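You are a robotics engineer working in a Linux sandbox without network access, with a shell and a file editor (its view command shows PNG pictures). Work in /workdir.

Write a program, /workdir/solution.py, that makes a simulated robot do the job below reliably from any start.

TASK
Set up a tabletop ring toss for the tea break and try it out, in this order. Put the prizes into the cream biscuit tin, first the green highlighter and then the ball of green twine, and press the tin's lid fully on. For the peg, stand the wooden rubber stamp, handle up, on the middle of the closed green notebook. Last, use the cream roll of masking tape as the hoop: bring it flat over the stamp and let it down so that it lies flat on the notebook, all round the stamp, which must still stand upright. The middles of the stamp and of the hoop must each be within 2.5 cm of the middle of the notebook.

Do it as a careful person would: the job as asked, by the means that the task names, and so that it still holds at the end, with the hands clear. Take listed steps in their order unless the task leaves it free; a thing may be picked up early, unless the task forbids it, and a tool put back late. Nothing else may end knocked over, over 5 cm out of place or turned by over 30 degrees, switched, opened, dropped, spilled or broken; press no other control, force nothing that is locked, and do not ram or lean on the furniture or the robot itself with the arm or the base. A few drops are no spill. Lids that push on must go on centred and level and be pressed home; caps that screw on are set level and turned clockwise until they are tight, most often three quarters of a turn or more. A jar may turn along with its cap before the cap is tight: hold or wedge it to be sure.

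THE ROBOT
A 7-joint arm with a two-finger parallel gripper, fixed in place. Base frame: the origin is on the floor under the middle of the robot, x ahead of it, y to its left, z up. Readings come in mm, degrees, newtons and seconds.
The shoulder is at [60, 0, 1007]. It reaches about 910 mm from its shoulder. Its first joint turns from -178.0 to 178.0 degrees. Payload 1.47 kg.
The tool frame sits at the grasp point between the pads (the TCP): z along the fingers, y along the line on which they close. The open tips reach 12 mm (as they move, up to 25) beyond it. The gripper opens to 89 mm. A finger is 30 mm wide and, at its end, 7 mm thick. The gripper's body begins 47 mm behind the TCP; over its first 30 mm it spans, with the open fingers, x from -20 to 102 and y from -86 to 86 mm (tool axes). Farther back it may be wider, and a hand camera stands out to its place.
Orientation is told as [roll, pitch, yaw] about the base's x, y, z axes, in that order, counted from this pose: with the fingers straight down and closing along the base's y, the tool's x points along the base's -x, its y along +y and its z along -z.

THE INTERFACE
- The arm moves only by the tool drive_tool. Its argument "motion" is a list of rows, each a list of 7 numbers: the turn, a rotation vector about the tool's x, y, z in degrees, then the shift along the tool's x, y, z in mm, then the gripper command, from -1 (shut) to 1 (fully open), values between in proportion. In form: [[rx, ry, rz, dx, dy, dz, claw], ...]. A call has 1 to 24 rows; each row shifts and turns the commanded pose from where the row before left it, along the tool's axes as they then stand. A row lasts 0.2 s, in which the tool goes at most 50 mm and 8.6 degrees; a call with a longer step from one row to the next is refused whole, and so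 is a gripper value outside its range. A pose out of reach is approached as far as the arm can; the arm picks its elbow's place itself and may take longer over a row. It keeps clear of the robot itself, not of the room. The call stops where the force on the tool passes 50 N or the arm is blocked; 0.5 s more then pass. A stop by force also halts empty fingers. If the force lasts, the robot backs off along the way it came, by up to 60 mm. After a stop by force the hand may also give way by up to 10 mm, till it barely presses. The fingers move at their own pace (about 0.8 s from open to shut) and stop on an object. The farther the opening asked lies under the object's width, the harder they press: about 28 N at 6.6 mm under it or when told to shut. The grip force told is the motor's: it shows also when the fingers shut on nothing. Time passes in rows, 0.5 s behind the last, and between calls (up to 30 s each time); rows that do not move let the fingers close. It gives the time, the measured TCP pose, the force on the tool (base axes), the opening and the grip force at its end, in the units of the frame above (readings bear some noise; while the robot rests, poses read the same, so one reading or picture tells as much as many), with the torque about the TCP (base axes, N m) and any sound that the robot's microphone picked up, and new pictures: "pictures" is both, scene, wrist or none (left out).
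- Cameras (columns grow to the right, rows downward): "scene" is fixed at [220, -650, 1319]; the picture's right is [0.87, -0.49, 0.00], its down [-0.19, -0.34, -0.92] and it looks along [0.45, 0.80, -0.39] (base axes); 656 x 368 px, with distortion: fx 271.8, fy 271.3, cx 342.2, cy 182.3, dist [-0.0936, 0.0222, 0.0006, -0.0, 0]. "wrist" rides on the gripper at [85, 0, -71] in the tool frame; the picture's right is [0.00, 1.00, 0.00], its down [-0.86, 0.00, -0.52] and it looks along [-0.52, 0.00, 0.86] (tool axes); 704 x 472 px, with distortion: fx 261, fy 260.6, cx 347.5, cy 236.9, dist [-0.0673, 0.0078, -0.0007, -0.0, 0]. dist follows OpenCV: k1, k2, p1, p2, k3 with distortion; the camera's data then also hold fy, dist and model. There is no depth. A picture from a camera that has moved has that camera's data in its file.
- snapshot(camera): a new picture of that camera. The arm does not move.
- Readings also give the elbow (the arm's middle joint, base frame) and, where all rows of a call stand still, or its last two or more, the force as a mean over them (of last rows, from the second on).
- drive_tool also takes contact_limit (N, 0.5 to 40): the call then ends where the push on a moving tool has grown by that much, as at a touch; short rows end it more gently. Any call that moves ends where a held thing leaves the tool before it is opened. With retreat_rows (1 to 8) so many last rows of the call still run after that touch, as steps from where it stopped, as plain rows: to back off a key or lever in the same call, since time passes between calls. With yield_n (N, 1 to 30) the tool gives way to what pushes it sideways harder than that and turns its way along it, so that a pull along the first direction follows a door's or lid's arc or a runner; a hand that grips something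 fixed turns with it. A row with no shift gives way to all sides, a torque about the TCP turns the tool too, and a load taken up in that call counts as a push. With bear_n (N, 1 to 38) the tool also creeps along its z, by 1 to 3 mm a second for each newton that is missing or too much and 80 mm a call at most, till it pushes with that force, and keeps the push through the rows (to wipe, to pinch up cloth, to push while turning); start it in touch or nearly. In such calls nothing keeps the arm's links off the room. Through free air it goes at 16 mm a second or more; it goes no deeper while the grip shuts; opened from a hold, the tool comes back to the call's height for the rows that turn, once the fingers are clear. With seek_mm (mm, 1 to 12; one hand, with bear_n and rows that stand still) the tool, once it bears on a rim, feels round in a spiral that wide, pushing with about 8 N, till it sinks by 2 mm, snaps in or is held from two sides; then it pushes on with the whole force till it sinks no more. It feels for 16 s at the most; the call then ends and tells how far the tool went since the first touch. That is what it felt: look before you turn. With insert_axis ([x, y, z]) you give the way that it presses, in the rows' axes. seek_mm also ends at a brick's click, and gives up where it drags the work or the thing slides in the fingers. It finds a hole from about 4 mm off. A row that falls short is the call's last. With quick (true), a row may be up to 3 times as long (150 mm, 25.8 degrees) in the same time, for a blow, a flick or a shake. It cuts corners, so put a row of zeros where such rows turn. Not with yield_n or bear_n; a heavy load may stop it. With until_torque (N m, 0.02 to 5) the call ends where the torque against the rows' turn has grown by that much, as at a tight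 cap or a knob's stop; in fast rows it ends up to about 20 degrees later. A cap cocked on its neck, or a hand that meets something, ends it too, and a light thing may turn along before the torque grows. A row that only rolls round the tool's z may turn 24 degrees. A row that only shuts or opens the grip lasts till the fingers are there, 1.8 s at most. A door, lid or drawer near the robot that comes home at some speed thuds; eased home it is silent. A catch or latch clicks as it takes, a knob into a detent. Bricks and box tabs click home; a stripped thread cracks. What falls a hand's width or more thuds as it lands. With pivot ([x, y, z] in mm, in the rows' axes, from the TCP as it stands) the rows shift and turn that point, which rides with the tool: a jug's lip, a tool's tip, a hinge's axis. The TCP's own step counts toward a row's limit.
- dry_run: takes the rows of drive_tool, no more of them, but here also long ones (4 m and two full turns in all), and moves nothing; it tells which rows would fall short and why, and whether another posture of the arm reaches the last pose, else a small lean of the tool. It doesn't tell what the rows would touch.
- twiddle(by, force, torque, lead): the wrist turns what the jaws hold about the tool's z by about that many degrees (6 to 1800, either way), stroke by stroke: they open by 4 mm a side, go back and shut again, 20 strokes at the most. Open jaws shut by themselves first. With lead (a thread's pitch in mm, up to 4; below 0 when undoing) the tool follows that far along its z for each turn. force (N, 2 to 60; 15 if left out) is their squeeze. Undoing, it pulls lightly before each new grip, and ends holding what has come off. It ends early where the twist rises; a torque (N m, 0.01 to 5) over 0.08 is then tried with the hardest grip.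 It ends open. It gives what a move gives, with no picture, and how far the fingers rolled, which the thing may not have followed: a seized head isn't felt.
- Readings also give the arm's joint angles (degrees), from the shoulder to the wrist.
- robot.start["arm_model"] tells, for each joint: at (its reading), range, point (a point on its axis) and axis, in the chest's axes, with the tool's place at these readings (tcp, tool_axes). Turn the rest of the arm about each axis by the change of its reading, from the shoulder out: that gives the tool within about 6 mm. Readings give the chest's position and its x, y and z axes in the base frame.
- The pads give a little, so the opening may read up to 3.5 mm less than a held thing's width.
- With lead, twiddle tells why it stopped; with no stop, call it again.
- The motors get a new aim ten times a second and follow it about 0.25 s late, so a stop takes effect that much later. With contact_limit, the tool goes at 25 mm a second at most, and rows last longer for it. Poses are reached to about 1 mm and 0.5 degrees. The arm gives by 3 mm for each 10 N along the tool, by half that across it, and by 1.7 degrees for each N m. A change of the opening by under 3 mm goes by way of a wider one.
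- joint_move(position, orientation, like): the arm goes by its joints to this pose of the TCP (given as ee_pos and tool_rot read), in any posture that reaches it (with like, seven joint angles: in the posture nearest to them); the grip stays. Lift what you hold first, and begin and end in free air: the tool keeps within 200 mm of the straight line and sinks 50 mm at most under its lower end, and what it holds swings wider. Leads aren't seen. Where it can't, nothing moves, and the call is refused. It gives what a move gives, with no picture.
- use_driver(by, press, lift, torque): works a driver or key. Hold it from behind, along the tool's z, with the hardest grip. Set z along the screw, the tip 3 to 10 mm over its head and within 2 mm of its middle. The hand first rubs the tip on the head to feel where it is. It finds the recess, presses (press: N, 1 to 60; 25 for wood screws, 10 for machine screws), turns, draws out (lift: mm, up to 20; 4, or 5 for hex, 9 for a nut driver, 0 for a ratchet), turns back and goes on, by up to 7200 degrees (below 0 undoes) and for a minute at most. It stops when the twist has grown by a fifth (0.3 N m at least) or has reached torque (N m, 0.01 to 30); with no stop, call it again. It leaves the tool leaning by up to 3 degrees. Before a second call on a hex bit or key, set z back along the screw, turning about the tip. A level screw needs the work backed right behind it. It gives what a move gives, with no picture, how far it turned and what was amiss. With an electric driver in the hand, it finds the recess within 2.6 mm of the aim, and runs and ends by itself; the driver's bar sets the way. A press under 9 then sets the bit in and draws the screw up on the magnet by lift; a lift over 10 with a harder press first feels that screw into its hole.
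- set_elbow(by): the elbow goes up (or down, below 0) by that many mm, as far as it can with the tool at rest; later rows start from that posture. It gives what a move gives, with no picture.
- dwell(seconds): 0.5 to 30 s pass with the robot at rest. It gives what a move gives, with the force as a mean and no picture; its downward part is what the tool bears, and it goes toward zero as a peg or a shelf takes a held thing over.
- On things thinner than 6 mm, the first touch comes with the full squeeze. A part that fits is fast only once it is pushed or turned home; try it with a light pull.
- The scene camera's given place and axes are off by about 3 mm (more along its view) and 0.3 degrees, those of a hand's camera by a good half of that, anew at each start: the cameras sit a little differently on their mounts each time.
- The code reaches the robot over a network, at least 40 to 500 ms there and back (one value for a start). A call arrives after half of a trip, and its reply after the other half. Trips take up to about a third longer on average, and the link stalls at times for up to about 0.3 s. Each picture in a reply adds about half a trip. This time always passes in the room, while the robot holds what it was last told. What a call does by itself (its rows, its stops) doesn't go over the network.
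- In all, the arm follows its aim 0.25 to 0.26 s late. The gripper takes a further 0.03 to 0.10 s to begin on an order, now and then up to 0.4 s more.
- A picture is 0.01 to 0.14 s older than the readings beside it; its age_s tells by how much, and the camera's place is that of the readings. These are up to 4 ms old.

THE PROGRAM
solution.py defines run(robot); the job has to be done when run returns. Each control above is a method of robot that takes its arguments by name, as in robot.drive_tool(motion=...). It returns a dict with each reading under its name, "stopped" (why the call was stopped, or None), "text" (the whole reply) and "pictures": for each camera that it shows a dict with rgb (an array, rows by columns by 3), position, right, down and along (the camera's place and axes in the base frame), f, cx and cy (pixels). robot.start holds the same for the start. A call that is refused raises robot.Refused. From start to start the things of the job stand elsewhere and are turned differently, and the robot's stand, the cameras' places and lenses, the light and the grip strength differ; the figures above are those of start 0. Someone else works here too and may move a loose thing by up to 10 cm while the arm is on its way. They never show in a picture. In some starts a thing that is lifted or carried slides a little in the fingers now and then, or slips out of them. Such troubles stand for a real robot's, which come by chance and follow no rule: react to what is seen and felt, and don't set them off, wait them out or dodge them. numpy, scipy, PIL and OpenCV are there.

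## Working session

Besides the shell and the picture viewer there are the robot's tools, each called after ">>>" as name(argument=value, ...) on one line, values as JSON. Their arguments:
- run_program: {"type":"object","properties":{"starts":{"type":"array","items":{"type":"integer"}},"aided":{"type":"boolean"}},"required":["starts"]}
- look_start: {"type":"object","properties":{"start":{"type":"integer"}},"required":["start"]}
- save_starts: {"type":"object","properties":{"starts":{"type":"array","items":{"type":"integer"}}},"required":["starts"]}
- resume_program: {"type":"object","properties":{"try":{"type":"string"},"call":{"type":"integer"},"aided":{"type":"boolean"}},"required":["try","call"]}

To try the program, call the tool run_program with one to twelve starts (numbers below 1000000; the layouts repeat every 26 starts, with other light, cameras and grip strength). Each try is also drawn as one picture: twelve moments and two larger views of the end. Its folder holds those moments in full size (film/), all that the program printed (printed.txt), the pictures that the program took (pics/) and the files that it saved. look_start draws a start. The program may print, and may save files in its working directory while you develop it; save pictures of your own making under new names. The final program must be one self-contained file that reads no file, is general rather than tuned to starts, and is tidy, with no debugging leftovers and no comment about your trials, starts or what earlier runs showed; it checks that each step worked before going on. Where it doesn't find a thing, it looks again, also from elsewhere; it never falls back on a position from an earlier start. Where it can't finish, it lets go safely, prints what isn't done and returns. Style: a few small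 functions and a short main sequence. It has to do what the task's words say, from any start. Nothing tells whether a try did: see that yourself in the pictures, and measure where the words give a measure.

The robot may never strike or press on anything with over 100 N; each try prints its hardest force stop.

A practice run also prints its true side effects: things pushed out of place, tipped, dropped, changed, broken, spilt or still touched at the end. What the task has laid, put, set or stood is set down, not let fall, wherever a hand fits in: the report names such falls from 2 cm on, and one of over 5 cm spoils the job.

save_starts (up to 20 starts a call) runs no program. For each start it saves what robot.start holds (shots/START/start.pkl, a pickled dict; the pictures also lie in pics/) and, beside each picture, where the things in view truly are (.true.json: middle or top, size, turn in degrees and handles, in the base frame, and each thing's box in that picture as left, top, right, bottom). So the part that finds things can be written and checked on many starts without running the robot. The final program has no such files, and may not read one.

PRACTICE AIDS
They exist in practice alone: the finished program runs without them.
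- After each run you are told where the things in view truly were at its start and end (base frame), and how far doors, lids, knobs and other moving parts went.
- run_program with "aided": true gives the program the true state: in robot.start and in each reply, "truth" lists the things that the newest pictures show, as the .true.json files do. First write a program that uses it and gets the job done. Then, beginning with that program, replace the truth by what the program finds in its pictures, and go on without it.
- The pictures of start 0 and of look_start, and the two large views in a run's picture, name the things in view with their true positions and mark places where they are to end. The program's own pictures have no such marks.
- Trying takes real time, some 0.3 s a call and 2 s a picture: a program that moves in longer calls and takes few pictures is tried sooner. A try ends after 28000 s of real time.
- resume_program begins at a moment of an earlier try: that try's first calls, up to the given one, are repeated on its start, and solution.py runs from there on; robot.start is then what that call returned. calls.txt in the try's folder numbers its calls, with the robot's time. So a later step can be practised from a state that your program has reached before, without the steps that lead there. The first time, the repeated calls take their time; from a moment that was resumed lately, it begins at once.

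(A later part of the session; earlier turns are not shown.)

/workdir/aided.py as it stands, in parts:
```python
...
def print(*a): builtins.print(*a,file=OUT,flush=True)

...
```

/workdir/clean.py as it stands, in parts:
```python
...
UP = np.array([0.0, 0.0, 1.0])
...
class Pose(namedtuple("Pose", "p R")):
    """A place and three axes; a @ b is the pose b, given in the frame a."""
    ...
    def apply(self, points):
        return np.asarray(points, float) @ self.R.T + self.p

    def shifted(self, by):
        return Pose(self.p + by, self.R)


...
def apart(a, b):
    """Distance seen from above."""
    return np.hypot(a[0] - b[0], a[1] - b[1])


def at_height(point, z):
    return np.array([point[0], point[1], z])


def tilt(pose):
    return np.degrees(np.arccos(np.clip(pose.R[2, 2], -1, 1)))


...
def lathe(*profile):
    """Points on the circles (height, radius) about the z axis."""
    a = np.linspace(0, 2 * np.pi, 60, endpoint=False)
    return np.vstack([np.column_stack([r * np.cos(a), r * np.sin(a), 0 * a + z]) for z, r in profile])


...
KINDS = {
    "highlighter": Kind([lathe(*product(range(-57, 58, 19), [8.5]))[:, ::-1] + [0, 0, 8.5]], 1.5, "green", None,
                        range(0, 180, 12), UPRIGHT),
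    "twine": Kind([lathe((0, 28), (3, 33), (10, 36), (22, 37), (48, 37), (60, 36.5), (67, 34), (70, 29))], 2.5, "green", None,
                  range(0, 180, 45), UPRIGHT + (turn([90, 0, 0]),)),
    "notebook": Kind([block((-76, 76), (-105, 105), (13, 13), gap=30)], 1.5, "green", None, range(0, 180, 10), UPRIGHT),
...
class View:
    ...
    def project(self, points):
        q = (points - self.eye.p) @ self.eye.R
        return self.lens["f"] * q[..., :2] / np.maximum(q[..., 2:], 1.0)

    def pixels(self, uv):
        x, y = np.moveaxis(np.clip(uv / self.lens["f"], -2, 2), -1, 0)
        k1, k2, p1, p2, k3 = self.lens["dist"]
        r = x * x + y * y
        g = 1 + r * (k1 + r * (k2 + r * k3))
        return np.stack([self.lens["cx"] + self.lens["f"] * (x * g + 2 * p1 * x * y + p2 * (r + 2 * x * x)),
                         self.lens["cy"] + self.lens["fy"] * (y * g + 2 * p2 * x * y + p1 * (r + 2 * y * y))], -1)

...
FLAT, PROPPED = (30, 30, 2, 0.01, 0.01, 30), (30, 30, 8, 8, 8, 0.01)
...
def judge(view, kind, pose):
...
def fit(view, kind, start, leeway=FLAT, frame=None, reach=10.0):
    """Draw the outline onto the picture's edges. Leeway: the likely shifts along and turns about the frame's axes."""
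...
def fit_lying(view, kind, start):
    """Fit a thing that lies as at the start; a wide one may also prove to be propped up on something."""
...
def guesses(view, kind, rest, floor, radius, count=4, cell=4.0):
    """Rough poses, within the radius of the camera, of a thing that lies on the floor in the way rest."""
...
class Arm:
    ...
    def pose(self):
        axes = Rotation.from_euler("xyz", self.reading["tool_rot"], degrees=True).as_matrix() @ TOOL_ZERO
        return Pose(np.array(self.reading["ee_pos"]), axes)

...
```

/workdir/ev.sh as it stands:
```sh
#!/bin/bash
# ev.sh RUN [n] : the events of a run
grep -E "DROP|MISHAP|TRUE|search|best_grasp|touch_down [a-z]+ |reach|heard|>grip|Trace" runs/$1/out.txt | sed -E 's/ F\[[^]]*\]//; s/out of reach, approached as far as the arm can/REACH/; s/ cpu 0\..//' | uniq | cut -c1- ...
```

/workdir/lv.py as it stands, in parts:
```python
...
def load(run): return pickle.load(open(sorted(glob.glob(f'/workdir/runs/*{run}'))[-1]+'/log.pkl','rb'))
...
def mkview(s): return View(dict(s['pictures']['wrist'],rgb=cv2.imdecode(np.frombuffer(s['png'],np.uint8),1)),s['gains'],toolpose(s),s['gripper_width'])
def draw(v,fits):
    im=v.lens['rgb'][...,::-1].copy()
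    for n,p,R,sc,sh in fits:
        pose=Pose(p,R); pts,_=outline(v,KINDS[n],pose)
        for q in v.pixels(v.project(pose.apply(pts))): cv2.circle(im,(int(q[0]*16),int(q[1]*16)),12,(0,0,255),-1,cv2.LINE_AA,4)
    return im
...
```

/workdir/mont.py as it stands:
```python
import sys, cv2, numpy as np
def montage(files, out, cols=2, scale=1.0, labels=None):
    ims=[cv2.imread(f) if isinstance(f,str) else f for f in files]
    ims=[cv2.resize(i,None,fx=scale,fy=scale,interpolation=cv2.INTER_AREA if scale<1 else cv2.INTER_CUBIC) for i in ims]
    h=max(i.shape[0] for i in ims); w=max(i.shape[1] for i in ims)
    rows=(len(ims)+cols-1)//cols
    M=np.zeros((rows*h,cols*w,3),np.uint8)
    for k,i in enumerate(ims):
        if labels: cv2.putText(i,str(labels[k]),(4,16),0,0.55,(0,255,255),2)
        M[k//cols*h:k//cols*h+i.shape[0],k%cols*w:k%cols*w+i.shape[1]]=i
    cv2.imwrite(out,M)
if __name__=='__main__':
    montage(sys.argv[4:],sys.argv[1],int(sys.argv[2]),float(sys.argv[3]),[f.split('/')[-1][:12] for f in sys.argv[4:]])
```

>>> run_program(starts=[0,3,6,12,17,19,21,25], aided=true)

```text
start 0: the program ran to its end; ended at 181 s after 101 calls; force stops 0; side effects: none; picture: runs/019_start0/film.png
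truly, at the start (base frame, mm): highlighter middle [238.0, 385.0, 758.0], turned -172.0 degrees; biscuit tin middle [435.0, 517.0, 792.0], turned -123.0 degrees; ball of twine middle [361.0, 335.0, 785.0], turned -15.0 degrees; rubber stamp middle [720.0, 354.0, 789.0], turned -45.0 degrees; notebook middle [539.0, 303.0, 756.0], turned -48.0 degrees; masking tape middle [579.0, 59.0, 762.0], turned 112.0 degrees
truly, at the end (base frame, mm): highlighter middle [238.0, 385.0, 758.0], turned -172.0 degrees; biscuit tin middle [435.0, 517.0, 792.0], turned -123.0 degrees; ball of twine middle [361.0, 335.0, 785.0], turned -15.0 degrees; rubber stamp middle [540.0, 299.0, 802.0], turned 0.0 degrees; notebook middle [539.0, 303.0, 756.0], turned -48.0 degrees; masking tape middle [538.0, 298.0, 775.0], turned 92.0 degrees; order card middle [742.0, 247.0, 750.0], turned -43.0 degrees; desk fan speed dial middle [710.0, 583.0, 797.0], turned to 0.0 degrees (shut 0.0, open 120.0); ink pad middle [851.0, 137.0, 757.0], turned -45.0 degrees; desk fan vanes middle [731.0, 603.0, 1015.0], turned to -0.0 degrees (shut 0.0, open 180.0)
truly, parts that move: desk fan speed dial turns from 0 (shut) to 120 (open) degrees: 0 at the start, 0 to 0 on the way, 0 at the end; desk fan vanes turns from 0 (shut) to 180 (open) degrees: -0 at the start, -0 to -0 on the way, -0 at the end; ink pad lid turns from 0 (shut) to 180 (open) degrees: 180 at the start, 180 to 180 on the way, 180 at the end; kitchen scale tare button slides from 0 (shut) to 2 (open) mm: -0 at the start, -0 to -0 on the way, -0 at the end
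DROP tape travel 0 of 9
Trying again: dropped for the test
DROP tape rise 1 of 2
Trying again: dropped for the test
The ring toss is set up and tried out.

start 3: the program ran to its end; ended at 175 s after 100 calls; force stops 0; side effects: masking tape was dropped, not set down; masking tape was let fall 7 cm into its place; picture: runs/019_start3/film.png
truly, at the start (base frame, mm): highlighter middle [240.0, 354.0, 758.0], turned 45.0 degrees; biscuit tin middle [420.0, 465.0, 792.0], turned -133.0 degrees; ball of twine middle [332.0, 271.0, 785.0], turned -41.0 degrees; rubber stamp middle [810.0, 273.0, 789.0], turned -45.0 degrees; notebook middle [472.0, 214.0, 756.0], turned -47.0 degrees; masking tape middle [642.0, -12.0, 762.0], turned -155.0 degrees
truly, at the end (base frame, mm): highlighter middle [240.0, 354.0, 758.0], turned 45.0 degrees; biscuit tin middle [420.0, 465.0, 792.0], turned -133.0 degrees; ball of twine middle [332.0, 271.0, 785.0], turned -41.0 degrees; rubber stamp middle [472.0, 212.0, 802.0], turned -1.0 degrees; notebook middle [472.0, 214.0, 756.0], turned -47.0 degrees; masking tape middle [469.0, 211.0, 775.0], turned -143.0 degrees; order card middle [742.0, 177.0, 750.0], turned -43.0 degrees
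truly, parts that move: ink pad lid turns from 0 (shut) to 180 (open) degrees: 180 at the start, 180 to 180 on the way, 180 at the end; kitchen scale tare button slides from 0 (shut) to 2 (open) mm: -0 at the start, -0 to -0 on the way, -0 at the end; desk fan speed dial turns from 0 (shut) to 120 (open) degrees: 0 at the start, 0 to 0 on the way, 0 at the end; desk fan vanes turns from 0 (shut) to 180 (open) degrees: -0 at the start, -0 to -0 on the way, -0 at the end
DROP tape travel 6 of 9
Trying again: dropped for the test
DROP tape travel 0 of 2
Trying again: dropped for the test
The ring toss is set up and tried out.

start 6: the program ran to its end; ended at 167 s after 90 calls; force stops 0; side effects: none; picture: runs/019_start6/film.png
truly, at the start (base frame, mm): highlighter middle [347.0, 289.0, 758.0], turned -117.0 degrees; biscuit tin middle [425.0, 507.0, 792.0], turned -25.0 degrees; ball of twine middle [280.0, 365.0, 785.0], turned -112.0 degrees; rubber stamp middle [735.0, 282.0, 789.0], turned -45.0 degrees; notebook middle [503.0, 132.0, 756.0], turned 46.0 degrees; masking tape middle [684.0, 15.0, 762.0], turned 173.0 degrees; lid middle [134.0, 573.0, 767.0], turned -45.0 degrees
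truly, at the end (base frame, mm): highlighter middle [347.0, 289.0, 758.0], turned -117.0 degrees; biscuit tin middle [425.0, 507.0, 792.0], turned -25.0 degrees; ball of twine middle [280.0, 365.0, 785.0], turned -112.0 degrees; rubber stamp middle [505.0, 134.0, 802.0], turned -15.0 degrees; notebook middle [503.0, 132.0, 756.0], turned 46.0 degrees; masking tape middle [504.0, 134.0, 775.0], turned 174.0 degrees; order card middle [707.0, 212.0, 750.0], turned -43.0 degrees; ink pad middle [816.0, 102.0, 757.0], turned -45.0 degrees
truly, parts that move: ink pad lid turns from 0 (shut) to 180 (open) degrees: 180 at the start, 180 to 180 on the way, 180 at the end; kitchen scale tare button slides from 0 (shut) to 2 (open) mm: -0 at the start, -0 to -0 on the way, -0 at the end
DROP tape travel 4 of 9
Trying again: dropped for the test
DROP tape travel 0 of 7
Trying again: dropped for the test
The ring toss is set up and tried out.

start 12: the program ran to its end; ended at 210 s after 113 calls; force stops 0; side effects: none; picture: runs/019_start12/film.png
truly, at the start (base frame, mm): highlighter middle [260.0, 359.0, 758.0], turned -148.0 degrees; biscuit tin middle [457.0, 489.0, 792.0], turned -50.0 degrees; ball of twine middle [344.0, 315.0, 785.0], turned -94.0 degrees; rubber stamp middle [747.0, 291.0, 789.0], turned -45.0 degrees; notebook middle [477.0, 198.0, 756.0], turned -32.0 degrees; masking tape middle [685.0, -104.0, 762.0], turned 23.0 degrees
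truly, at the end (base frame, mm): highlighter middle [260.0, 359.0, 758.0], turned -148.0 degrees; biscuit tin middle [457.0, 489.0, 792.0], turned -50.0 degrees; ball of twine middle [344.0, 315.0, 785.0], turned -94.0 degrees; rubber stamp middle [481.0, 198.0, 802.0], turned -14.0 degrees; notebook middle [476.0, 199.0, 756.0], turned -32.0 degrees; masking tape middle [479.0, 197.0, 775.0], turned -79.0 degrees; order card middle [707.0, 212.0, 750.0], turned -43.0 degrees; ink pad middle [816.0, 102.0, 757.0], turned -45.0 degrees
truly, parts that move: ink pad lid turns from 0 (shut) to 180 (open) degrees: 180 at the start, 180 to 180 on the way, 180 at the end; kitchen scale tare button slides from 0 (shut) to 2 (open) mm: -0 at the start, -0 to -0 on the way, -0 at the end; desk fan speed dial turns from 0 (shut) to 120 (open) degrees: 0 at the start, 0 to 0 on the way, 0 at the end; desk fan vanes turns from 0 (shut) to 180 (open) degrees: -0 at the start, -0 to -0 on the way, -0 at the end
DROP tape travel 5 of 11
Trying again: dropped for the test
DROP tape travel 2 of 8
Trying again: dropped for the test
Trying again: stopped in row 7: the held thing left the tool; the commanded pose is now the measured one
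The ring toss is set up and tried out.

start 17: the program ran to its end; ended at 229 s after 147 calls; force stops 0; side effects: none; picture: runs/019_start17/film.png
truly, at the start (base frame, mm): highlighter middle [312.0, 417.0, 758.0], turned -166.0 degrees; biscuit tin middle [466.0, 523.0, 792.0], turned -45.0 degrees; ball of twine middle [360.0, 332.0, 785.0], turned -45.0 degrees; rubber stamp middle [564.0, 361.0, 789.0], turned -45.0 degrees; notebook middle [504.0, 190.0, 756.0], turned -177.0 degrees; masking tape middle [723.0, -74.0, 762.0], turned 55.0 degrees
truly, at the end (base frame, mm): highlighter middle [312.0, 417.0, 758.0], turned -166.0 degrees; biscuit tin middle [466.0, 523.0, 792.0], turned -45.0 degrees; ball of twine middle [360.0, 332.0, 785.0], turned -45.0 degrees; rubber stamp middle [502.0, 185.0, 802.0], turned 1.0 degrees; notebook middle [504.0, 190.0, 756.0], turned -177.0 degrees; masking tape middle [502.0, 186.0, 775.0], turned 102.0 degrees; order card middle [778.0, 212.0, 750.0], turned -43.0 degrees
truly, parts that move: desk fan speed dial turns from 0 (shut) to 120 (open) degrees: 0 at the start, 0 to 0 on the way, 0 at the end; desk fan vanes turns from 0 (shut) to 180 (open) degrees: -0 at the start, -0 to -0 on the way, -0 at the end; top green box blank left dust flap turns from 90 (shut) to 0 (open) degrees: 0 at the start, 0 to 0 on the way, 0 at the end; ink pad lid turns from 0 (shut) to 180 (open) degrees: 180 at the start, 180 to 180 on the way, 180 at the end
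Trying again: the stamp slipped out of the fingers
DROP tape travel 7 of 10
Trying again: dropped for the test
DROP tape travel 4 of 5
Trying again: dropped for the test
Trying again: stopped in row 2: the held thing left the tool; the commanded pose is now the measured one
The ring toss is set up and tried out.

start 19: the program ran to its end; ended at 287 s after 191 calls; force stops 0; side effects: masking tape was dropped, not set down; masking tape was let fall 8 cm into its place; picture: runs/019_start19/film.png
truly, at the start (base frame, mm): highlighter middle [228.0, 378.0, 758.0], turned -145.0 degrees; biscuit tin middle [464.0, 514.0, 792.0], turned -130.0 degrees; ball of twine middle [358.0, 342.0, 785.0], turned 110.0 degrees; rubber stamp middle [607.0, 422.0, 789.0], turned -45.0 degrees; notebook middle [472.0, 212.0, 756.0], turned -49.0 degrees; masking tape middle [730.0, -17.0, 762.0], turned 168.0 degrees; lid middle [169.0, 608.0, 767.0], turned -45.0 degrees
truly, at the end (base frame, mm): highlighter middle [228.0, 378.0, 758.0], turned -145.0 degrees; biscuit tin middle [464.0, 514.0, 792.0], turned -130.0 degrees; ball of twine middle [358.0, 342.0, 785.0], turned 110.0 degrees; rubber stamp middle [481.0, 204.0, 802.0], turned -128.0 degrees; notebook middle [472.0, 212.0, 756.0], turned -49.0 degrees; masking tape middle [482.0, 206.0, 775.0], turned -114.0 degrees; order card middle [742.0, 248.0, 750.0], turned -43.0 degrees
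truly, parts that move: desk fan speed dial turns from 0 (shut) to 120 (open) degrees: 0 at the start, 0 to 0 on the way, 0 at the end; desk fan vanes turns from 0 (shut) to 180 (open) degrees: -0 at the start, -0 to -0 on the way, -0 at the end; ink pad lid turns from 0 (shut) to 180 (open) degrees: 180 at the start, 180 to 180 on the way, 180 at the end; kitchen scale tare button slides from 0 (shut) to 2 (open) mm: -0 at the start, -0 to -0 on the way, -0 at the end; top green box blank left dust flap turns from 90 (shut) to 0 (open) degrees: 0 at the start, 0 to 0 on the way, 0 at the end
Trying again: stopped in row 5: the held thing left the tool; the commanded pose is now the measured one
DROP tape come_down 9 of 13
Trying again: the tape slipped out of the fingers
Trying again: the fingers aren't round the tape
Trying again: the fingers aren't round the tape
Trying again: the fingers aren't round the tape
Trying again: the fingers aren't round the tape
DROP tape travel 4 of 10
Trying again: dropped for the test
Trying again: the way down to the tape isn't free
The ring toss is set up and tried out.

start 21: the program ran to its end; ended at 2869 s after 612 calls; force stops 0; side effects: masking tape was let fall 5 cm into its place; picture: runs/019_start21/film.png
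truly, at the start (base frame, mm): highlighter middle [167.0, 408.0, 758.0], turned -31.0 degrees; biscuit tin middle [402.0, 528.0, 792.0], turned 133.0 degrees; ball of twine middle [273.0, 332.0, 785.0], turned -32.0 degrees; rubber stamp middle [611.0, 496.0, 789.0], turned -45.0 degrees; notebook middle [491.0, 299.0, 756.0], turned 114.0 degrees; masking tape middle [771.0, 11.0, 762.0], turned -156.0 degrees; lid middle [169.0, 608.0, 767.0], turned -45.0 degrees
truly, at the end (base frame, mm): highlighter middle [167.0, 408.0, 758.0], turned -31.0 degrees; biscuit tin middle [402.0, 528.0, 792.0], turned 133.0 degrees; ball of twine middle [273.0, 332.0, 785.0], turned -32.0 degrees; rubber stamp middle [488.0, 299.0, 802.0], turned -15.0 degrees; notebook middle [491.0, 299.0, 756.0], turned 114.0 degrees; masking tape middle [684.0, 108.0, 762.0], turned -150.0 degrees
truly, parts that move: desk fan speed dial turns from 0 (shut) to 120 (open) degrees: 0 at the start, 0 to 0 on the way, 0 at the end; desk fan vanes turns from 0 (shut) to 180 (open) degrees: -0 at the start, -0 to -0 on the way, -0 at the end; kitchen scale tare button slides from 0 (shut) to 2 (open) mm: -0 at the start, -0 to -0 on the way, -0 at the end; top green box blank left dust flap turns from 90 (shut) to 0 (open) degrees: 0 at the start, 0 to 0 on the way, 0 at the end; green box blank left dust flap turns from 90 (shut) to 0 (open) degrees: 0 at the start, 0 to 0 on the way, 0 at the end; green box blank left dust flap turns from 90 (shut) to 0 (open) degrees: 0 at the start, 0 to 0 on the way, 0 at the end; green box blank left dust flap turns from 90 (shut) to 0 (open) degrees: 0 at the start, 0 to 0 on the way, 0 at the end; ink pad lid turns from 0 (shut) to 180 (open) degrees: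 180 at the start, 180 to 180 on the way, 180 at the end
DROP tape travel 4 of 12
Trying again: dropped for the test
Trying again: can't find the tape
Trying again: can't find the tape
Trying again: can't find the tape
Trying again: can't find the tape
Trying again: can't find the tape
Trying again: can't find the tape
Trying again: can't find the tape
Trying again: can't find the tape
Trying again: can't find the tape
Trying again: can't find the tape
Trying again: can't find the tape
Trying again: can't find the tape
Trying again: can't find the tape
Trying again: can't find the tape
Not done: lay the tape round the stamp

start 25: the program ran to its end; ended at 276 s after 151 calls; force stops 0; side effects: masking tape was dropped, not set down; masking tape was let fall 9 cm into its place; picture: runs/019_start25/film.png
truly, at the start (base frame, mm): highlighter middle [251.0, 451.0, 758.0], turned -11.0 degrees; biscuit tin middle [396.0, 523.0, 792.0], turned -45.0 degrees; ball of twine middle [339.0, 350.0, 785.0], turned -2.0 degrees; rubber stamp middle [599.0, 497.0, 789.0], turned -45.0 degrees; notebook middle [456.0, 189.0, 756.0], turned -45.0 degrees; masking tape middle [676.0, 75.0, 762.0], turned 134.0 degrees
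truly, at the end (base frame, mm): highlighter middle [251.0, 451.0, 758.0], turned -11.0 degrees; biscuit tin middle [396.0, 523.0, 792.0], turned -45.0 degrees; ball of twine middle [339.0, 350.0, 785.0], turned -2.0 degrees; rubber stamp middle [458.0, 180.0, 802.0], turned -6.0 degrees; notebook middle [456.0, 189.0, 756.0], turned -45.0 degrees; masking tape middle [458.0, 183.0, 775.0], turned 127.0 degrees; order card middle [707.0, 212.0, 750.0], turned -43.0 degrees; ink pad middle [816.0, 102.0, 757.0], turned -45.0 degrees
truly, parts that move: desk fan speed dial turns from 0 (shut) to 120 (open) degrees: 0 at the start, 0 to 0 on the way, 0 at the end; desk fan vanes turns from 0 (shut) to 180 (open) degrees: -0 at the start, -0 to -0 on the way, -0 at the end; kitchen scale tare button slides from 0 (shut) to 2 (open) mm: -0 at the start, -0 to -0 on the way, -0 at the end; top green box blank left dust flap turns from 90 (shut) to 0 (open) degrees: 0 at the start, 0 to 0 on the way, 0 at the end; green box blank left dust flap turns from 90 (shut) to 0 (open) degrees: 0 at the start, 0 to 0 on the way, 0 at the end; top green box blank left back hook flap turns from 90 (shut) to 0 (open) degrees: -0 at the start, -0 to -0 on the way, -0 at the end; green box blank left back hook flap turns from 90 (shut) to 0 (open) degrees: -0 at the start, -0 to -0 on the way, -0 at the end; ink pad lid turns from 0 (shut) to 180 (open) degrees: 180 at the start, 180 to 180 on the way, 180 at the end
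DROP tape travel 8 of 9
Trying again: dropped for the test
Trying again: the way down to the tape isn't free
Trying again: the fingers aren't round the tape
Trying again: the fingers aren't round the tape
Trying again: the fingers aren't round the tape
DROP tape travel 4 of 5
Trying again: dropped for the test
The ring toss is set up and tried out.
```

```bash
cd /workdir && for s in 3 19 25; do echo == $s; ./ev.sh 019_start$s 60 150 | sed -n '/best_grasp tape/,$p' | grep -vE "search (high|twine|note|lid|tin)" | sed -E 's/ q\[.*//' | awk '!/TRUE/ || $0!=last {print} /TRUE/{last=$0}'; done; echo == 21; ./ev.sh 019_start21 40 150 | sed -n '/best_grasp tape/,$p' | head -12
```

```text
== 3
    best_grasp tape cost 0.4 choice 16
  t89.5 ring_stamp>move>pick>grip>_dropdrive n1 p[629.6, -59.0, 782.4] w21.9 f20.9
DROP tape travel 6 of 9 [480.1, 135.5, 886.9]
MISHAP dropped for the test
      TRUE masking tape [469.0, 207.0, 775.0] yaw -146.0 tilt 0
    search tape True [467.6 204.6 763. ] tilt 0
    best_grasp tape cost 84.3 choice 12
  t124.4 ring_stamp>move>pick>grip>_dropdrive n1 p[456.1, 160.1, 796.0] w22.3 f21.2
DROP tape travel 0 of 2 [458.8, 161.1, 888.2]
MISHAP dropped for the test
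      TRUE masking tape [461.0, 204.0, 786.0] yaw -162.0 tilt 11
    search tape True [459.2 202.  763. ] tilt 0
    best_grasp tape cost 24.9 choice 10
  t153.5 ring_stamp>move>pick>grip>_dropdrive n1 p[433.7, 161.3, 797.4] w22.5 f20.7
    touch_down tape -3.1
  t169.9 move>place>let_go>grip>_dropdrive n1 p[459.5, 168.6, 795.3] w29.4 f0.1
== 19
    best_grasp tape cost 0.2 choice 17
  t98.0 ring_stamp>move>pick>grip>_dropdrive n1 p[723.2, 28.2, 781.6] w21.9 f25.7
DROP tape come_down 9 of 13 [440.2, 237.2, 833.4]
MISHAP the tape slipped out of the fingers
      TRUE masking tape [480.0, 216.0, 786.0] yaw -134.0 tilt 11
    best_grasp tape cost 35.8 choice 7
MISHAP the fingers aren't round the tape
    best_grasp tape cost 18.6 choice 7
MISHAP the fingers aren't round the tape
    best_grasp tape cost 22.6 choice 9
MISHAP the fingers aren't round the tape
    best_grasp tape cost 21.4 choice 5
MISHAP the fingers aren't round the tape
    best_grasp tape cost 25.9 choice 11
      TRUE masking tape [479.0, 216.0, 785.0] yaw -134.0 tilt 10
  t223.3 ring_stamp>move>pick>grip>_dropdrive n1 p[489.2, 264.9, 798.6] w21.4 f26.1
DROP tape travel 4 of 10 [463.3, 250.4, 888.0]
MISHAP dropped for the test
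      TRUE masking tape [487.0, 203.0, 775.0] yaw -67.0 tilt 0
    best_grasp tape cost 91.3 choice 24
MISHAP the way down to the tape isn't free
      TRUE masking tape [486.0, 203.0, 775.0] yaw -67.0 tilt 0
    best_grasp tape cost 78.4 choice 26
      TRUE masking tape [483.0, 202.0, 775.0] yaw -67.0 tilt 0
  t265.3 ring_stamp>move>pick>grip>_dropdrive n1 p[530.7, 200.6, 798.6] w20.0 f25.9
    touch_down tape -0.2
  t281.7 move>place>let_go>grip>_dropdrive n1 p[511.1, 172.1, 799.3] w30.3 f0.1
== 25
    best_grasp tape cost 1.7 choice 17
  t94.2 ring_stamp>move>pick>grip>_dropdrive n1 p[659.9, 120.7, 781.6] w21.9 f28.3
DROP tape travel 8 of 9 [461.7, 235.2, 888.0]
MISHAP dropped for the test
      TRUE masking tape [451.0, 190.0, 775.0] yaw 123.0 tilt 0
    best_grasp tape cost 94.4 choice 23
MISHAP the way down to the tape isn't free
    best_grasp tape cost 92.9 choice 6
      TRUE masking tape [455.0, 191.0, 775.0] yaw 123.0 tilt 0
      TRUE masking tape [456.0, 191.0, 775.0] yaw 124.0 tilt 0
MISHAP the fingers aren't round the tape
      TRUE masking tape [456.0, 192.0, 775.0] yaw 124.0 tilt 0
    best_grasp tape cost 86.7 choice 19
      TRUE masking tape [458.0, 190.0, 775.0] yaw 123.0 tilt 0
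      TRUE masking tape [459.0, 190.0, 775.0] yaw 124.0 tilt 0
MISHAP the fingers aren't round the tape
    best_grasp tape cost 86.6 choice 17
      TRUE masking tape [461.0, 188.0, 775.0] yaw 123.0 tilt 0
      TRUE masking tape [462.0, 188.0, 775.0] yaw 123.0 tilt 0
MISHAP the fingers aren't round the tape
    best_grasp tape cost 90.6 choice 15
      TRUE masking tape [463.0, 186.0, 775.0] yaw 123.0 tilt 0
      TRUE masking tape [464.0, 186.0, 775.0] yaw 123.0 tilt 0
  t222.1 ring_stamp>move>pick>grip>_dropdrive n1 p[446.2, 229.2, 795.9] w22.0 f28.1
DROP tape travel 4 of 5 [464.4, 231.6, 888.8]
MISHAP dropped for the test
      TRUE masking tape [459.0, 191.0, 785.0] yaw 119.0 tilt 11
    best_grasp tape cost 40.1 choice 11
  t252.9 ring_stamp>move>pick>grip>_dropdrive n1 p[462.6, 239.3, 797.4] w22.5 f27.3
    touch_down tape -3.2
  t270.0 move>place>let_go>grip>_dropdrive n1 p[455.4, 226.8, 793.8] w30.5 f0.0
== 21
    best_grasp tape cost 1.8 choice 16
  t84.7 ring_stamp>move>pick>grip>_dropdrive n1 p[764.5, -34.7, 782.0] w22.4 f28.2 q[-7, 46, 8, 103, 16, -9, -22] e1174  
DROP tape travel 4 of 12 [629.9, 99.2, 848.0]
MISHAP dropped for the test
      TRUE masking tape [684.0, 108.0, 762.0] yaw -150.0 tilt 0
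    search tape True [676.8 115.6 752.3] tilt 10 cpu 5.5
      TRUE masking tape [684.0, 108.0, 762.0] yaw -150.0 tilt 0
    search tape False  cpu 6.7
      TRUE masking tape [684.0, 108.0, 762.0] yaw -150.0 tilt 0
    search tape False  cpu 31.1
      TRUE masking tape [684.0, 108.0, 762.0] yaw -150.0 tilt 0
    search tape False  cpu 39.8
```

```bash
cd /workdir && for s in 6 12 17; do echo == $s; ./ev.sh 019_start$s 90 150 | sed -n '/best_grasp stamp/,$p' | grep -vE "search (high|twine|note|lid|tin)" | sed -E 's/ q\[.*//' | awk '!/TRUE/ || $0!=last {print} /TRUE/{last=$0}'; done; ls runs/019_start3; grep -rl "let fall" runs/*/*.txt | head
```

```text
== 6
    best_grasp stamp cost 3.9 choice 7
  t34.7 stand_stamp>move>pick>grip>_dropdrive n1 p[729.7, 278.6, 818.3] w31.1 f28.2
    touch_down stamp 0.3
  t47.9 move>place>let_go>grip>_dropdrive n1 p[500.8, 128.9, 831.6] w54.5 f0.0
    best_grasp tape cost 1.1 choice 17
  t74.2 ring_stamp>move>pick>grip>_dropdrive n1 p[672.4, 59.1, 783.1] w21.7 f28.1
DROP tape travel 4 of 9 [588.4, 117.4, 876.9]
MISHAP dropped for the test
      TRUE masking tape [628.0, 65.0, 771.0] yaw 169.0 tilt 9
    search tape True [630.8  60.4 747.3] tilt 5
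    best_grasp tape cost 0.6 choice 16
  t109.8 ring_stamp>move>pick>grip>_dropdrive n1 p[624.6, 15.6, 784.4] w21.9 f28.2
DROP tape travel 0 of 7 [610.7, 22.4, 841.4]
MISHAP dropped for the test
      TRUE masking tape [627.0, 60.0, 770.0] yaw 176.0 tilt 8
    search tape True [623.8  60.4 760.1] tilt 9 cpu 6.5
    best_grasp tape cost 0.7 choice 14
  t145.4 ring_stamp>move>pick>grip>_dropdrive n1 p[611.1, 13.3, 786.4] w22.4 f28.3
    touch_down tape -0.7
  t161.7 move>place>let_go>grip>_dropdrive n1 p[485.8, 94.1, 794.7] w29.7 f0.0
== 12
    best_grasp stamp cost 3.9 choice 7
  t36.0 stand_stamp>move>pick>grip>_dropdrive n1 p[743.5, 288.3, 818.2] w31.2 f27.6
    touch_down stamp 3.2
  t47.6 move>place>let_go>grip>_dropdrive n1 p[477.1, 193.7, 834.3] w55.3 f0.1
    best_grasp tape cost 1.0 choice 16
  t73.6 ring_stamp>move>pick>grip>_dropdrive n1 p[667.0, -148.6, 783.7] w22.1 f28.2
DROP tape travel 5 of 11 [542.6, 34.4, 859.8]
MISHAP dropped for the test
      TRUE masking tape [593.0, 12.0, 762.0] yaw 24.0 tilt 0
    search tape True [590.8  16.3 752. ] tilt 9 cpu 6.7
    best_grasp tape cost 1.0 choice 16
  t114.2 ring_stamp>move>pick>grip>_dropdrive n1 p[584.3, -35.2, 782.8] w21.9 f27.7
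DROP tape travel 2 of 8 [533.0, 43.7, 857.3]
MISHAP dropped for the test
      TRUE masking tape [566.0, 57.0, 762.0] yaw 16.0 tilt 0
    search tape True [566.   57.7 748.2] tilt 9 cpu 6.8
    best_grasp tape cost 1.0 choice 16
  t154.8 ring_stamp>move>pick>grip>_dropdrive n1 p[561.5, 8.4, 783.5] w21.7 f28.1
MISHAP stopped in row 7: the held thing left the tool; the commanded pose is now the measured one
      TRUE masking tape [546.0, 56.0, 762.0] yaw -59.0 tilt 0
    search tape True [545.   56.9 751.5] tilt 1 cpu 6.8
    best_grasp tape cost 1.5 choice 17
  t190.7 ring_stamp>move>pick>grip>_dropdrive n1 p[531.8, 98.6, 783.9] w22.0 f27.1
    touch_down tape 1.7
  t205.9 move>place>let_go>grip>_dropdrive n1 p[480.8, 241.8, 797.1] w30.2 f0.0
== 17
    best_grasp stamp cost 4.7 choice 7
  t39.8 stand_stamp>move>pick>grip>_dropdrive n1 p[560.8, 359.9, 818.5] w30.9 f28.1
MISHAP the stamp slipped out of the fingers
      TRUE rubber stamp [471.0, 145.0, 779.0] yaw -19.0 tilt 89
    search stamp True [484.9 184.4 778.4] tilt 90
    best_grasp stamp cost 6.3 choice 33
  t72.1 stand_stamp>move>pick>grip>_dropdrive n1 p[462.0, 121.7, 793.2] w30.6 f27.6
    touch_down stamp -1.7
  t86.5 move>place>let_go>grip>_dropdrive n1 p[501.0, 203.7, 827.3] w54.7 f0.1
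    best_grasp tape cost 0.7 choice 17
  t115.5 ring_stamp>move>pick>grip>_dropdrive n1 p[718.9, -27.4, 782.9] w22.0 f28.1
DROP tape travel 7 of 10 [513.9, 202.0, 888.1]
MISHAP dropped for the test
      TRUE masking tape [587.0, 115.0, 772.0] yaw 84.0 tilt 11
    search tape True [586.1 117.5 759.5] tilt 11
    best_grasp tape cost 0.3 choice 16
  t150.3 ring_stamp>move>pick>grip>_dropdrive n1 p[593.1, 67.4, 788.8] w21.6 f27.9
DROP tape travel 4 of 5 [592.2, 68.6, 867.0]
MISHAP dropped for the test
      TRUE masking tape [596.0, 115.0, 772.0] yaw 79.0 tilt 10
    search tape True [594.9 117.6 759.1] tilt 10
    best_grasp tape cost 0.6 choice 18
  t178.9 ring_stamp>move>pick>grip>_dropdrive n1 p[612.1, 71.4, 787.0] w22.2 f27.7
MISHAP stopped in row 2: the held thing left the tool; the commanded pose is now the measured one
      TRUE masking tape [600.0, 115.0, 772.0] yaw 82.0 tilt 10
    search tape True [599.6 117.6 759. ] tilt 9
    best_grasp tape cost 0.8 choice 12
  t207.2 ring_stamp>move>pick>grip>_dropdrive n1 p[582.2, 73.3, 792.7] w21.6 f27.8
    touch_down tape 1.1
  t223.5 move>place>let_go>grip>_dropdrive n1 p[495.3, 142.1, 796.2] w29.9 f0.1
calls.txt
film
film.png
log.pkl
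out.txt
pics
printed.txt
solution.py
```

```bash
cd /workdir && grep -n "VIEW" runs/019_start21/out.txt | sed -n 14,24p; python3 lv.py 019_start21 3 0.8 19 20 21 22 23 24
```

```text
48:  VIEW 13 move>place>bring>check_load>_tview
56:  VIEW 14 stand_stamp>move>seen_in_place>find>_tview
61:  VIEW 15 ring_stamp>move>seen_in_place>find>_tview
66:  VIEW 16 ring_stamp>move>pick>aim_at>_tview
69:  VIEW 17 ring_stamp>move>pick>aim_at>_tview
73:  VIEW 18 ring_stamp>move>pick>aim_at>_tview
82:  VIEW 19 ring_stamp>find>_tview
88:  VIEW 20 ring_stamp>move>seen_in_place>find>_tview
93:  VIEW 21 move>seen_in_place>find>survey>_tview
96:  VIEW 22 move>seen_in_place>find>survey>_tview
99:  VIEW 23 move>seen_in_place>find>survey>_tview
```

View /workdir/v/a.png

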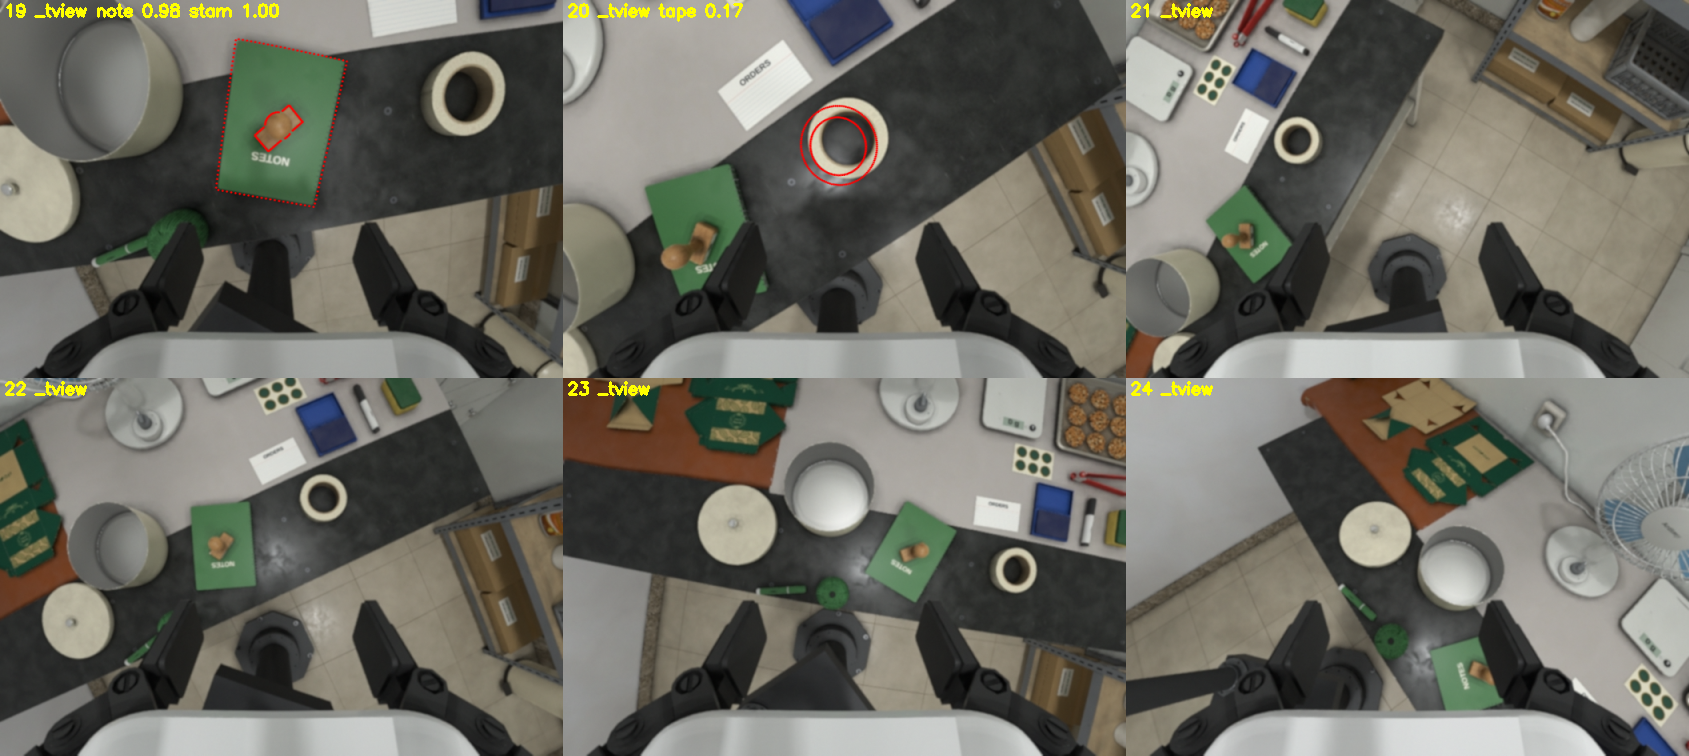

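```bash
cd /workdir && cat > /tmp/t4.py <<'E'
import sys; sys.path.insert(0,'/workdir')
exec(open('/workdir/lv.py').read().split("if __name__")[0])
ims=[]
for run,idx,p in (('019_start21',(15,20,22),None),):
  L=load(run)
  for i in idx:
    s=L[i][1]; v=mkview(s); t=[t for t in s['truth'] if t['name']=='masking tape'][0]
    P=Pose(at_height(t['centre'],750),np.eye(3)); k=KINDS['tape']
    f=fit(v,k,P); print(i,t['centre'],'fit',f.pose.p.round(1),f.score,f.share)
    print('  guesses',[(g.p.round(),round(fit_lying(v,k,g).score,2)) for g in guesses(v,k,np.eye(3),750,400)])
    hsv=cv2.cvtColor(v.rgb,cv2.COLOR_RGB2HSV); q=v.pixels(v.project(P.apply(k.skin))).astype(int); print('  hsv',np.median(hsv[q[:,1],q[:,0]],axis=0), v.maps['cream'][q[:,1],q[:,0]].mean())
    c=v.pixels(v.project(P.p)).astype(int)
    crop=lambda im: cv2.resize(im[c[1]-75:c[1]+75,c[0]-75:c[0]+75],None,fx=3,fy=3,interpolation=cv2.INTER_NEAREST)
    ims.append(np.vstack([crop(draw(v,[('tape',f.pose.p,f.pose.R,0,0)])),crop(cv2.cvtColor(np.uint8(v.maps['cream']*255),cv2.COLOR_GRAY2BGR))]))
cv2.imwrite('/workdir/v/a.png',np.hstack(ims))
E
python3 /tmp/t4.py
```

```text
15 [771.0, 11.0, 762.0] fit [773.2  11.5 748.8] 0.7583333253860474 1.0
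  guesses [(array([773.,  11., 750.]), 0.74), (array([861., 151., 750.]), 0.0), (array([837., 123., 750.]), 0.0), (array([793.,  27., 750.]), 0.15)]
  hsv [48.070576    0.13581294  0.86047727] 1.0
20 [684.0, 108.0, 762.0] fit [685.6 108.8 749.6] 0.5063291192054749 1.0
  guesses [(array([688., 110., 750.]), 0.51), (array([664., 102., 750.]), 0.11), (array([444.,  82., 750.]), 0.0), (array([840., 138., 750.]), 0.0)]
  hsv [47.512016   0.1345543  0.8396113] 1.0
22 [684.0, 108.0, 762.0] fit [685.4 109.9 751.3] 0.574999988079071 1.0
  guesses [(array([685., 108., 750.]), 0.57), (array([701., 128., 750.]), 0.19), (array([873., 176., 750.]), 0.0), (array([665., 124., 750.]), 0.23)]
  hsv [46.448357    0.13818526  0.76873267] 1.0
```

View /workdir/v/a.png

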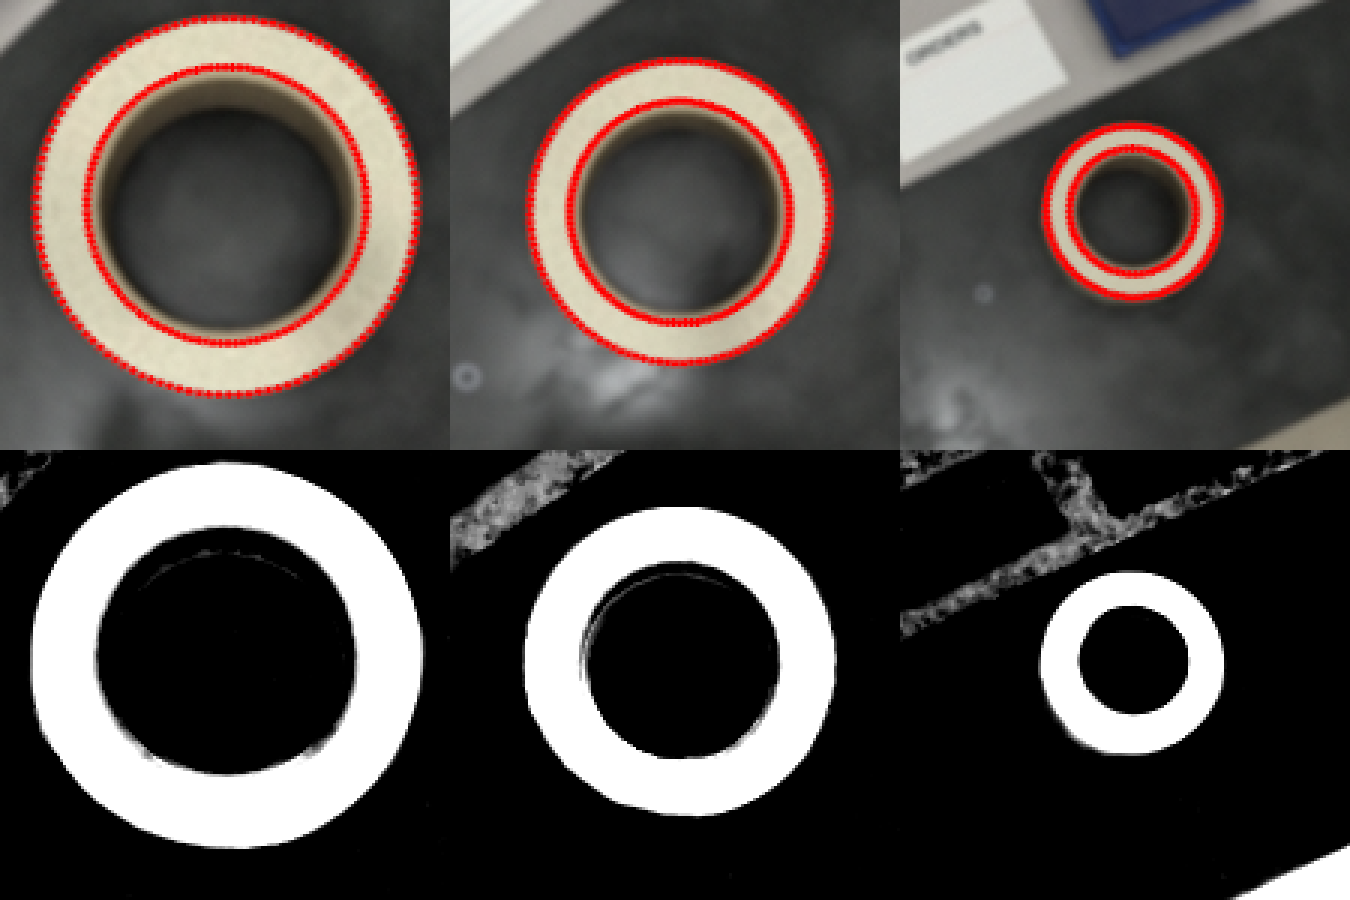

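```bash
cd /workdir && cat > /tmp/t5.py <<'E'
import sys; sys.path.insert(0,'/workdir')
exec(open('/workdir/lv.py').read().split("if __name__")[0])
from multiprocessing import Pool
import os
k0=KINDS['tape']
V=[(41,.8),(40,1.2),(39.5,1.2),(39.5,1.8),(39,1.2),(39,1.8),(38.5,1.8)]
KS=[k0._replace(parts=[lathe((25,56)),lathe((25,r))],slack=s) for r,s in V]
def job(d):
    out=[]
    for i,(t,s) in enumerate(pickle.load(open(d+'/log.pkl','rb'))[:45]):
        T=[t for t in s.get('truth',[]) if t['name']=='masking tape']
        if not T or T[0]['tilt']>1 or T[0]['centre'][2] not in (762,763,775,776): continue
        v=mkview(s); P=Pose(np.array(T[0]['centre'])-UP*12.3,np.eye(3)); dist=np.linalg.norm(P.p-v.eye.p)
        if judge(v,k0,P).share<0.5 or dist>750: continue
        row=[]
        for k in KS:
            f=fit(v,k,P.shifted([3,-2,0])); pr=fit(v,k,P.shifted([3,-2,0]),PROPPED); row.append((f.score,apart(f.pose.p,P.p),tilt(pr.pose),f.pose.p[2]-P.p[2]))
        out.append((os.path.basename(d),i,dist,np.array(row)))
    return out
ds=[d for d in sorted(glob.glob('/workdir/runs/01[6-9]_*')) if os.path.exists(d+'/log.pkl')]
R=sum(Pool(2).map(job,ds),[])
A=np.array([r[3] for r in R]); D=np.array([r[2] for r in R])
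for lo,hi in ((0,200),(200,400),(400,750)):
    m=(D>lo)&(D<=hi); print(lo,hi,m.sum())
    for j,vv in enumerate(V): a=A[m,j]; print('  ',vv,'score mean %.2f p5 %.2f min %.2f | err mean %.1f max %.1f | tilt mean %.1f p95 %.1f| dz %.1f'%(a[:,0].mean(),np.percentile(a[:,0],5),a[:,0].min(),a[:,1].mean(),a[:,1].max(),a[:,2].mean(),np.percentile(a[:,2],95),a[:,3].mean()))
E
time python3 /tmp/t5.py
```

```text
0 200 36
   (41, 0.8) score mean 0.97 p5 0.90 min 0.84 | err mean 1.6 max 3.0 | tilt mean 0.2 p95 0.4| dz -0.6
   (40, 1.2) score mean 0.97 p5 0.90 min 0.84 | err mean 1.7 max 3.0 | tilt mean 1.7 p95 2.4| dz -0.4
   (39.5, 1.2) score mean 0.85 p5 0.73 min 0.66 | err mean 1.7 max 3.0 | tilt mean 4.1 p95 6.1| dz -0.5
   (39.5, 1.8) score mean 0.97 p5 0.90 min 0.85 | err mean 1.7 max 3.0 | tilt mean 4.1 p95 6.1| dz -0.5
   (39, 1.2) score mean 0.74 p5 0.62 min 0.54 | err mean 1.7 max 3.0 | tilt mean 4.9 p95 6.0| dz -0.7
   (39, 1.8) score mean 0.86 p5 0.71 min 0.67 | err mean 1.7 max 3.0 | tilt mean 4.9 p95 6.0| dz -0.7
   (38.5, 1.8) score mean 0.81 p5 0.71 min 0.63 | err mean 1.7 max 3.0 | tilt mean 3.5 p95 6.1| dz -0.7
200 400 95
   (41, 0.8) score mean 0.88 p5 0.55 min 0.51 | err mean 1.8 max 4.0 | tilt mean 0.5 p95 1.5| dz 0.5
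   (40, 1.2) score mean 0.94 p5 0.73 min 0.64 | err mean 1.9 max 3.8 | tilt mean 4.1 p95 10.4| dz 1.0
   (39.5, 1.2) score mean 0.97 p5 0.88 min 0.79 | err mean 1.7 max 3.5 | tilt mean 4.5 p95 9.9| dz 0.2
   (39.5, 1.8) score mean 1.00 p5 0.97 min 0.90 | err mean 1.7 max 3.5 | tilt mean 4.5 p95 9.9| dz 0.2
   (39, 1.2) score mean 0.99 p5 0.93 min 0.83 | err mean 1.7 max 4.5 | tilt mean 2.9 p95 7.9| dz -0.2
   (39, 1.8) score mean 1.00 p5 0.98 min 0.93 | err mean 1.7 max 4.5 | tilt mean 2.9 p95 7.9| dz -0.2
   (38.5, 1.8) score mean 1.00 p5 0.98 min 0.96 | err mean 1.6 max 4.5 | tilt mean 1.2 p95 4.7| dz -0.2
400 750 190
   (41, 0.8) score mean 0.71 p5 0.51 min 0.39 | err mean 3.2 max 7.0 | tilt mean 1.6 p95 7.5| dz 0.3
   (40, 1.2) score mean 0.93 p5 0.71 min 0.50 | err mean 3.4 max 7.0 | tilt mean 1.3 p95 5.1| dz 0.2
   (39.5, 1.2) score mean 0.98 p5 0.85 min 0.60 | err mean 3.2 max 6.5 | tilt mean 1.0 p95 4.0| dz 0.1
   (39.5, 1.8) score mean 0.99 p5 0.92 min 0.76 | err mean 3.2 max 6.5 | tilt mean 1.0 p95 4.0| dz 0.1
   (39, 1.2) score mean 0.99 p5 0.96 min 0.88 | err mean 3.0 max 6.7 | tilt mean 0.6 p95 2.6| dz -0.0
   (39, 1.8) score mean 1.00 p5 0.98 min 0.88 | err mean 3.0 max 6.7 | tilt mean 0.6 p95 2.6| dz -0.0
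   (38.5, 1.8) score mean 1.00 p5 0.99 min 0.87 | err mean 3.0 max 7.1 | tilt mean 0.4 p95 1.4| dz 0.1
real	2m18.275s
user	4m6.303s
sys	0m2.933s
```

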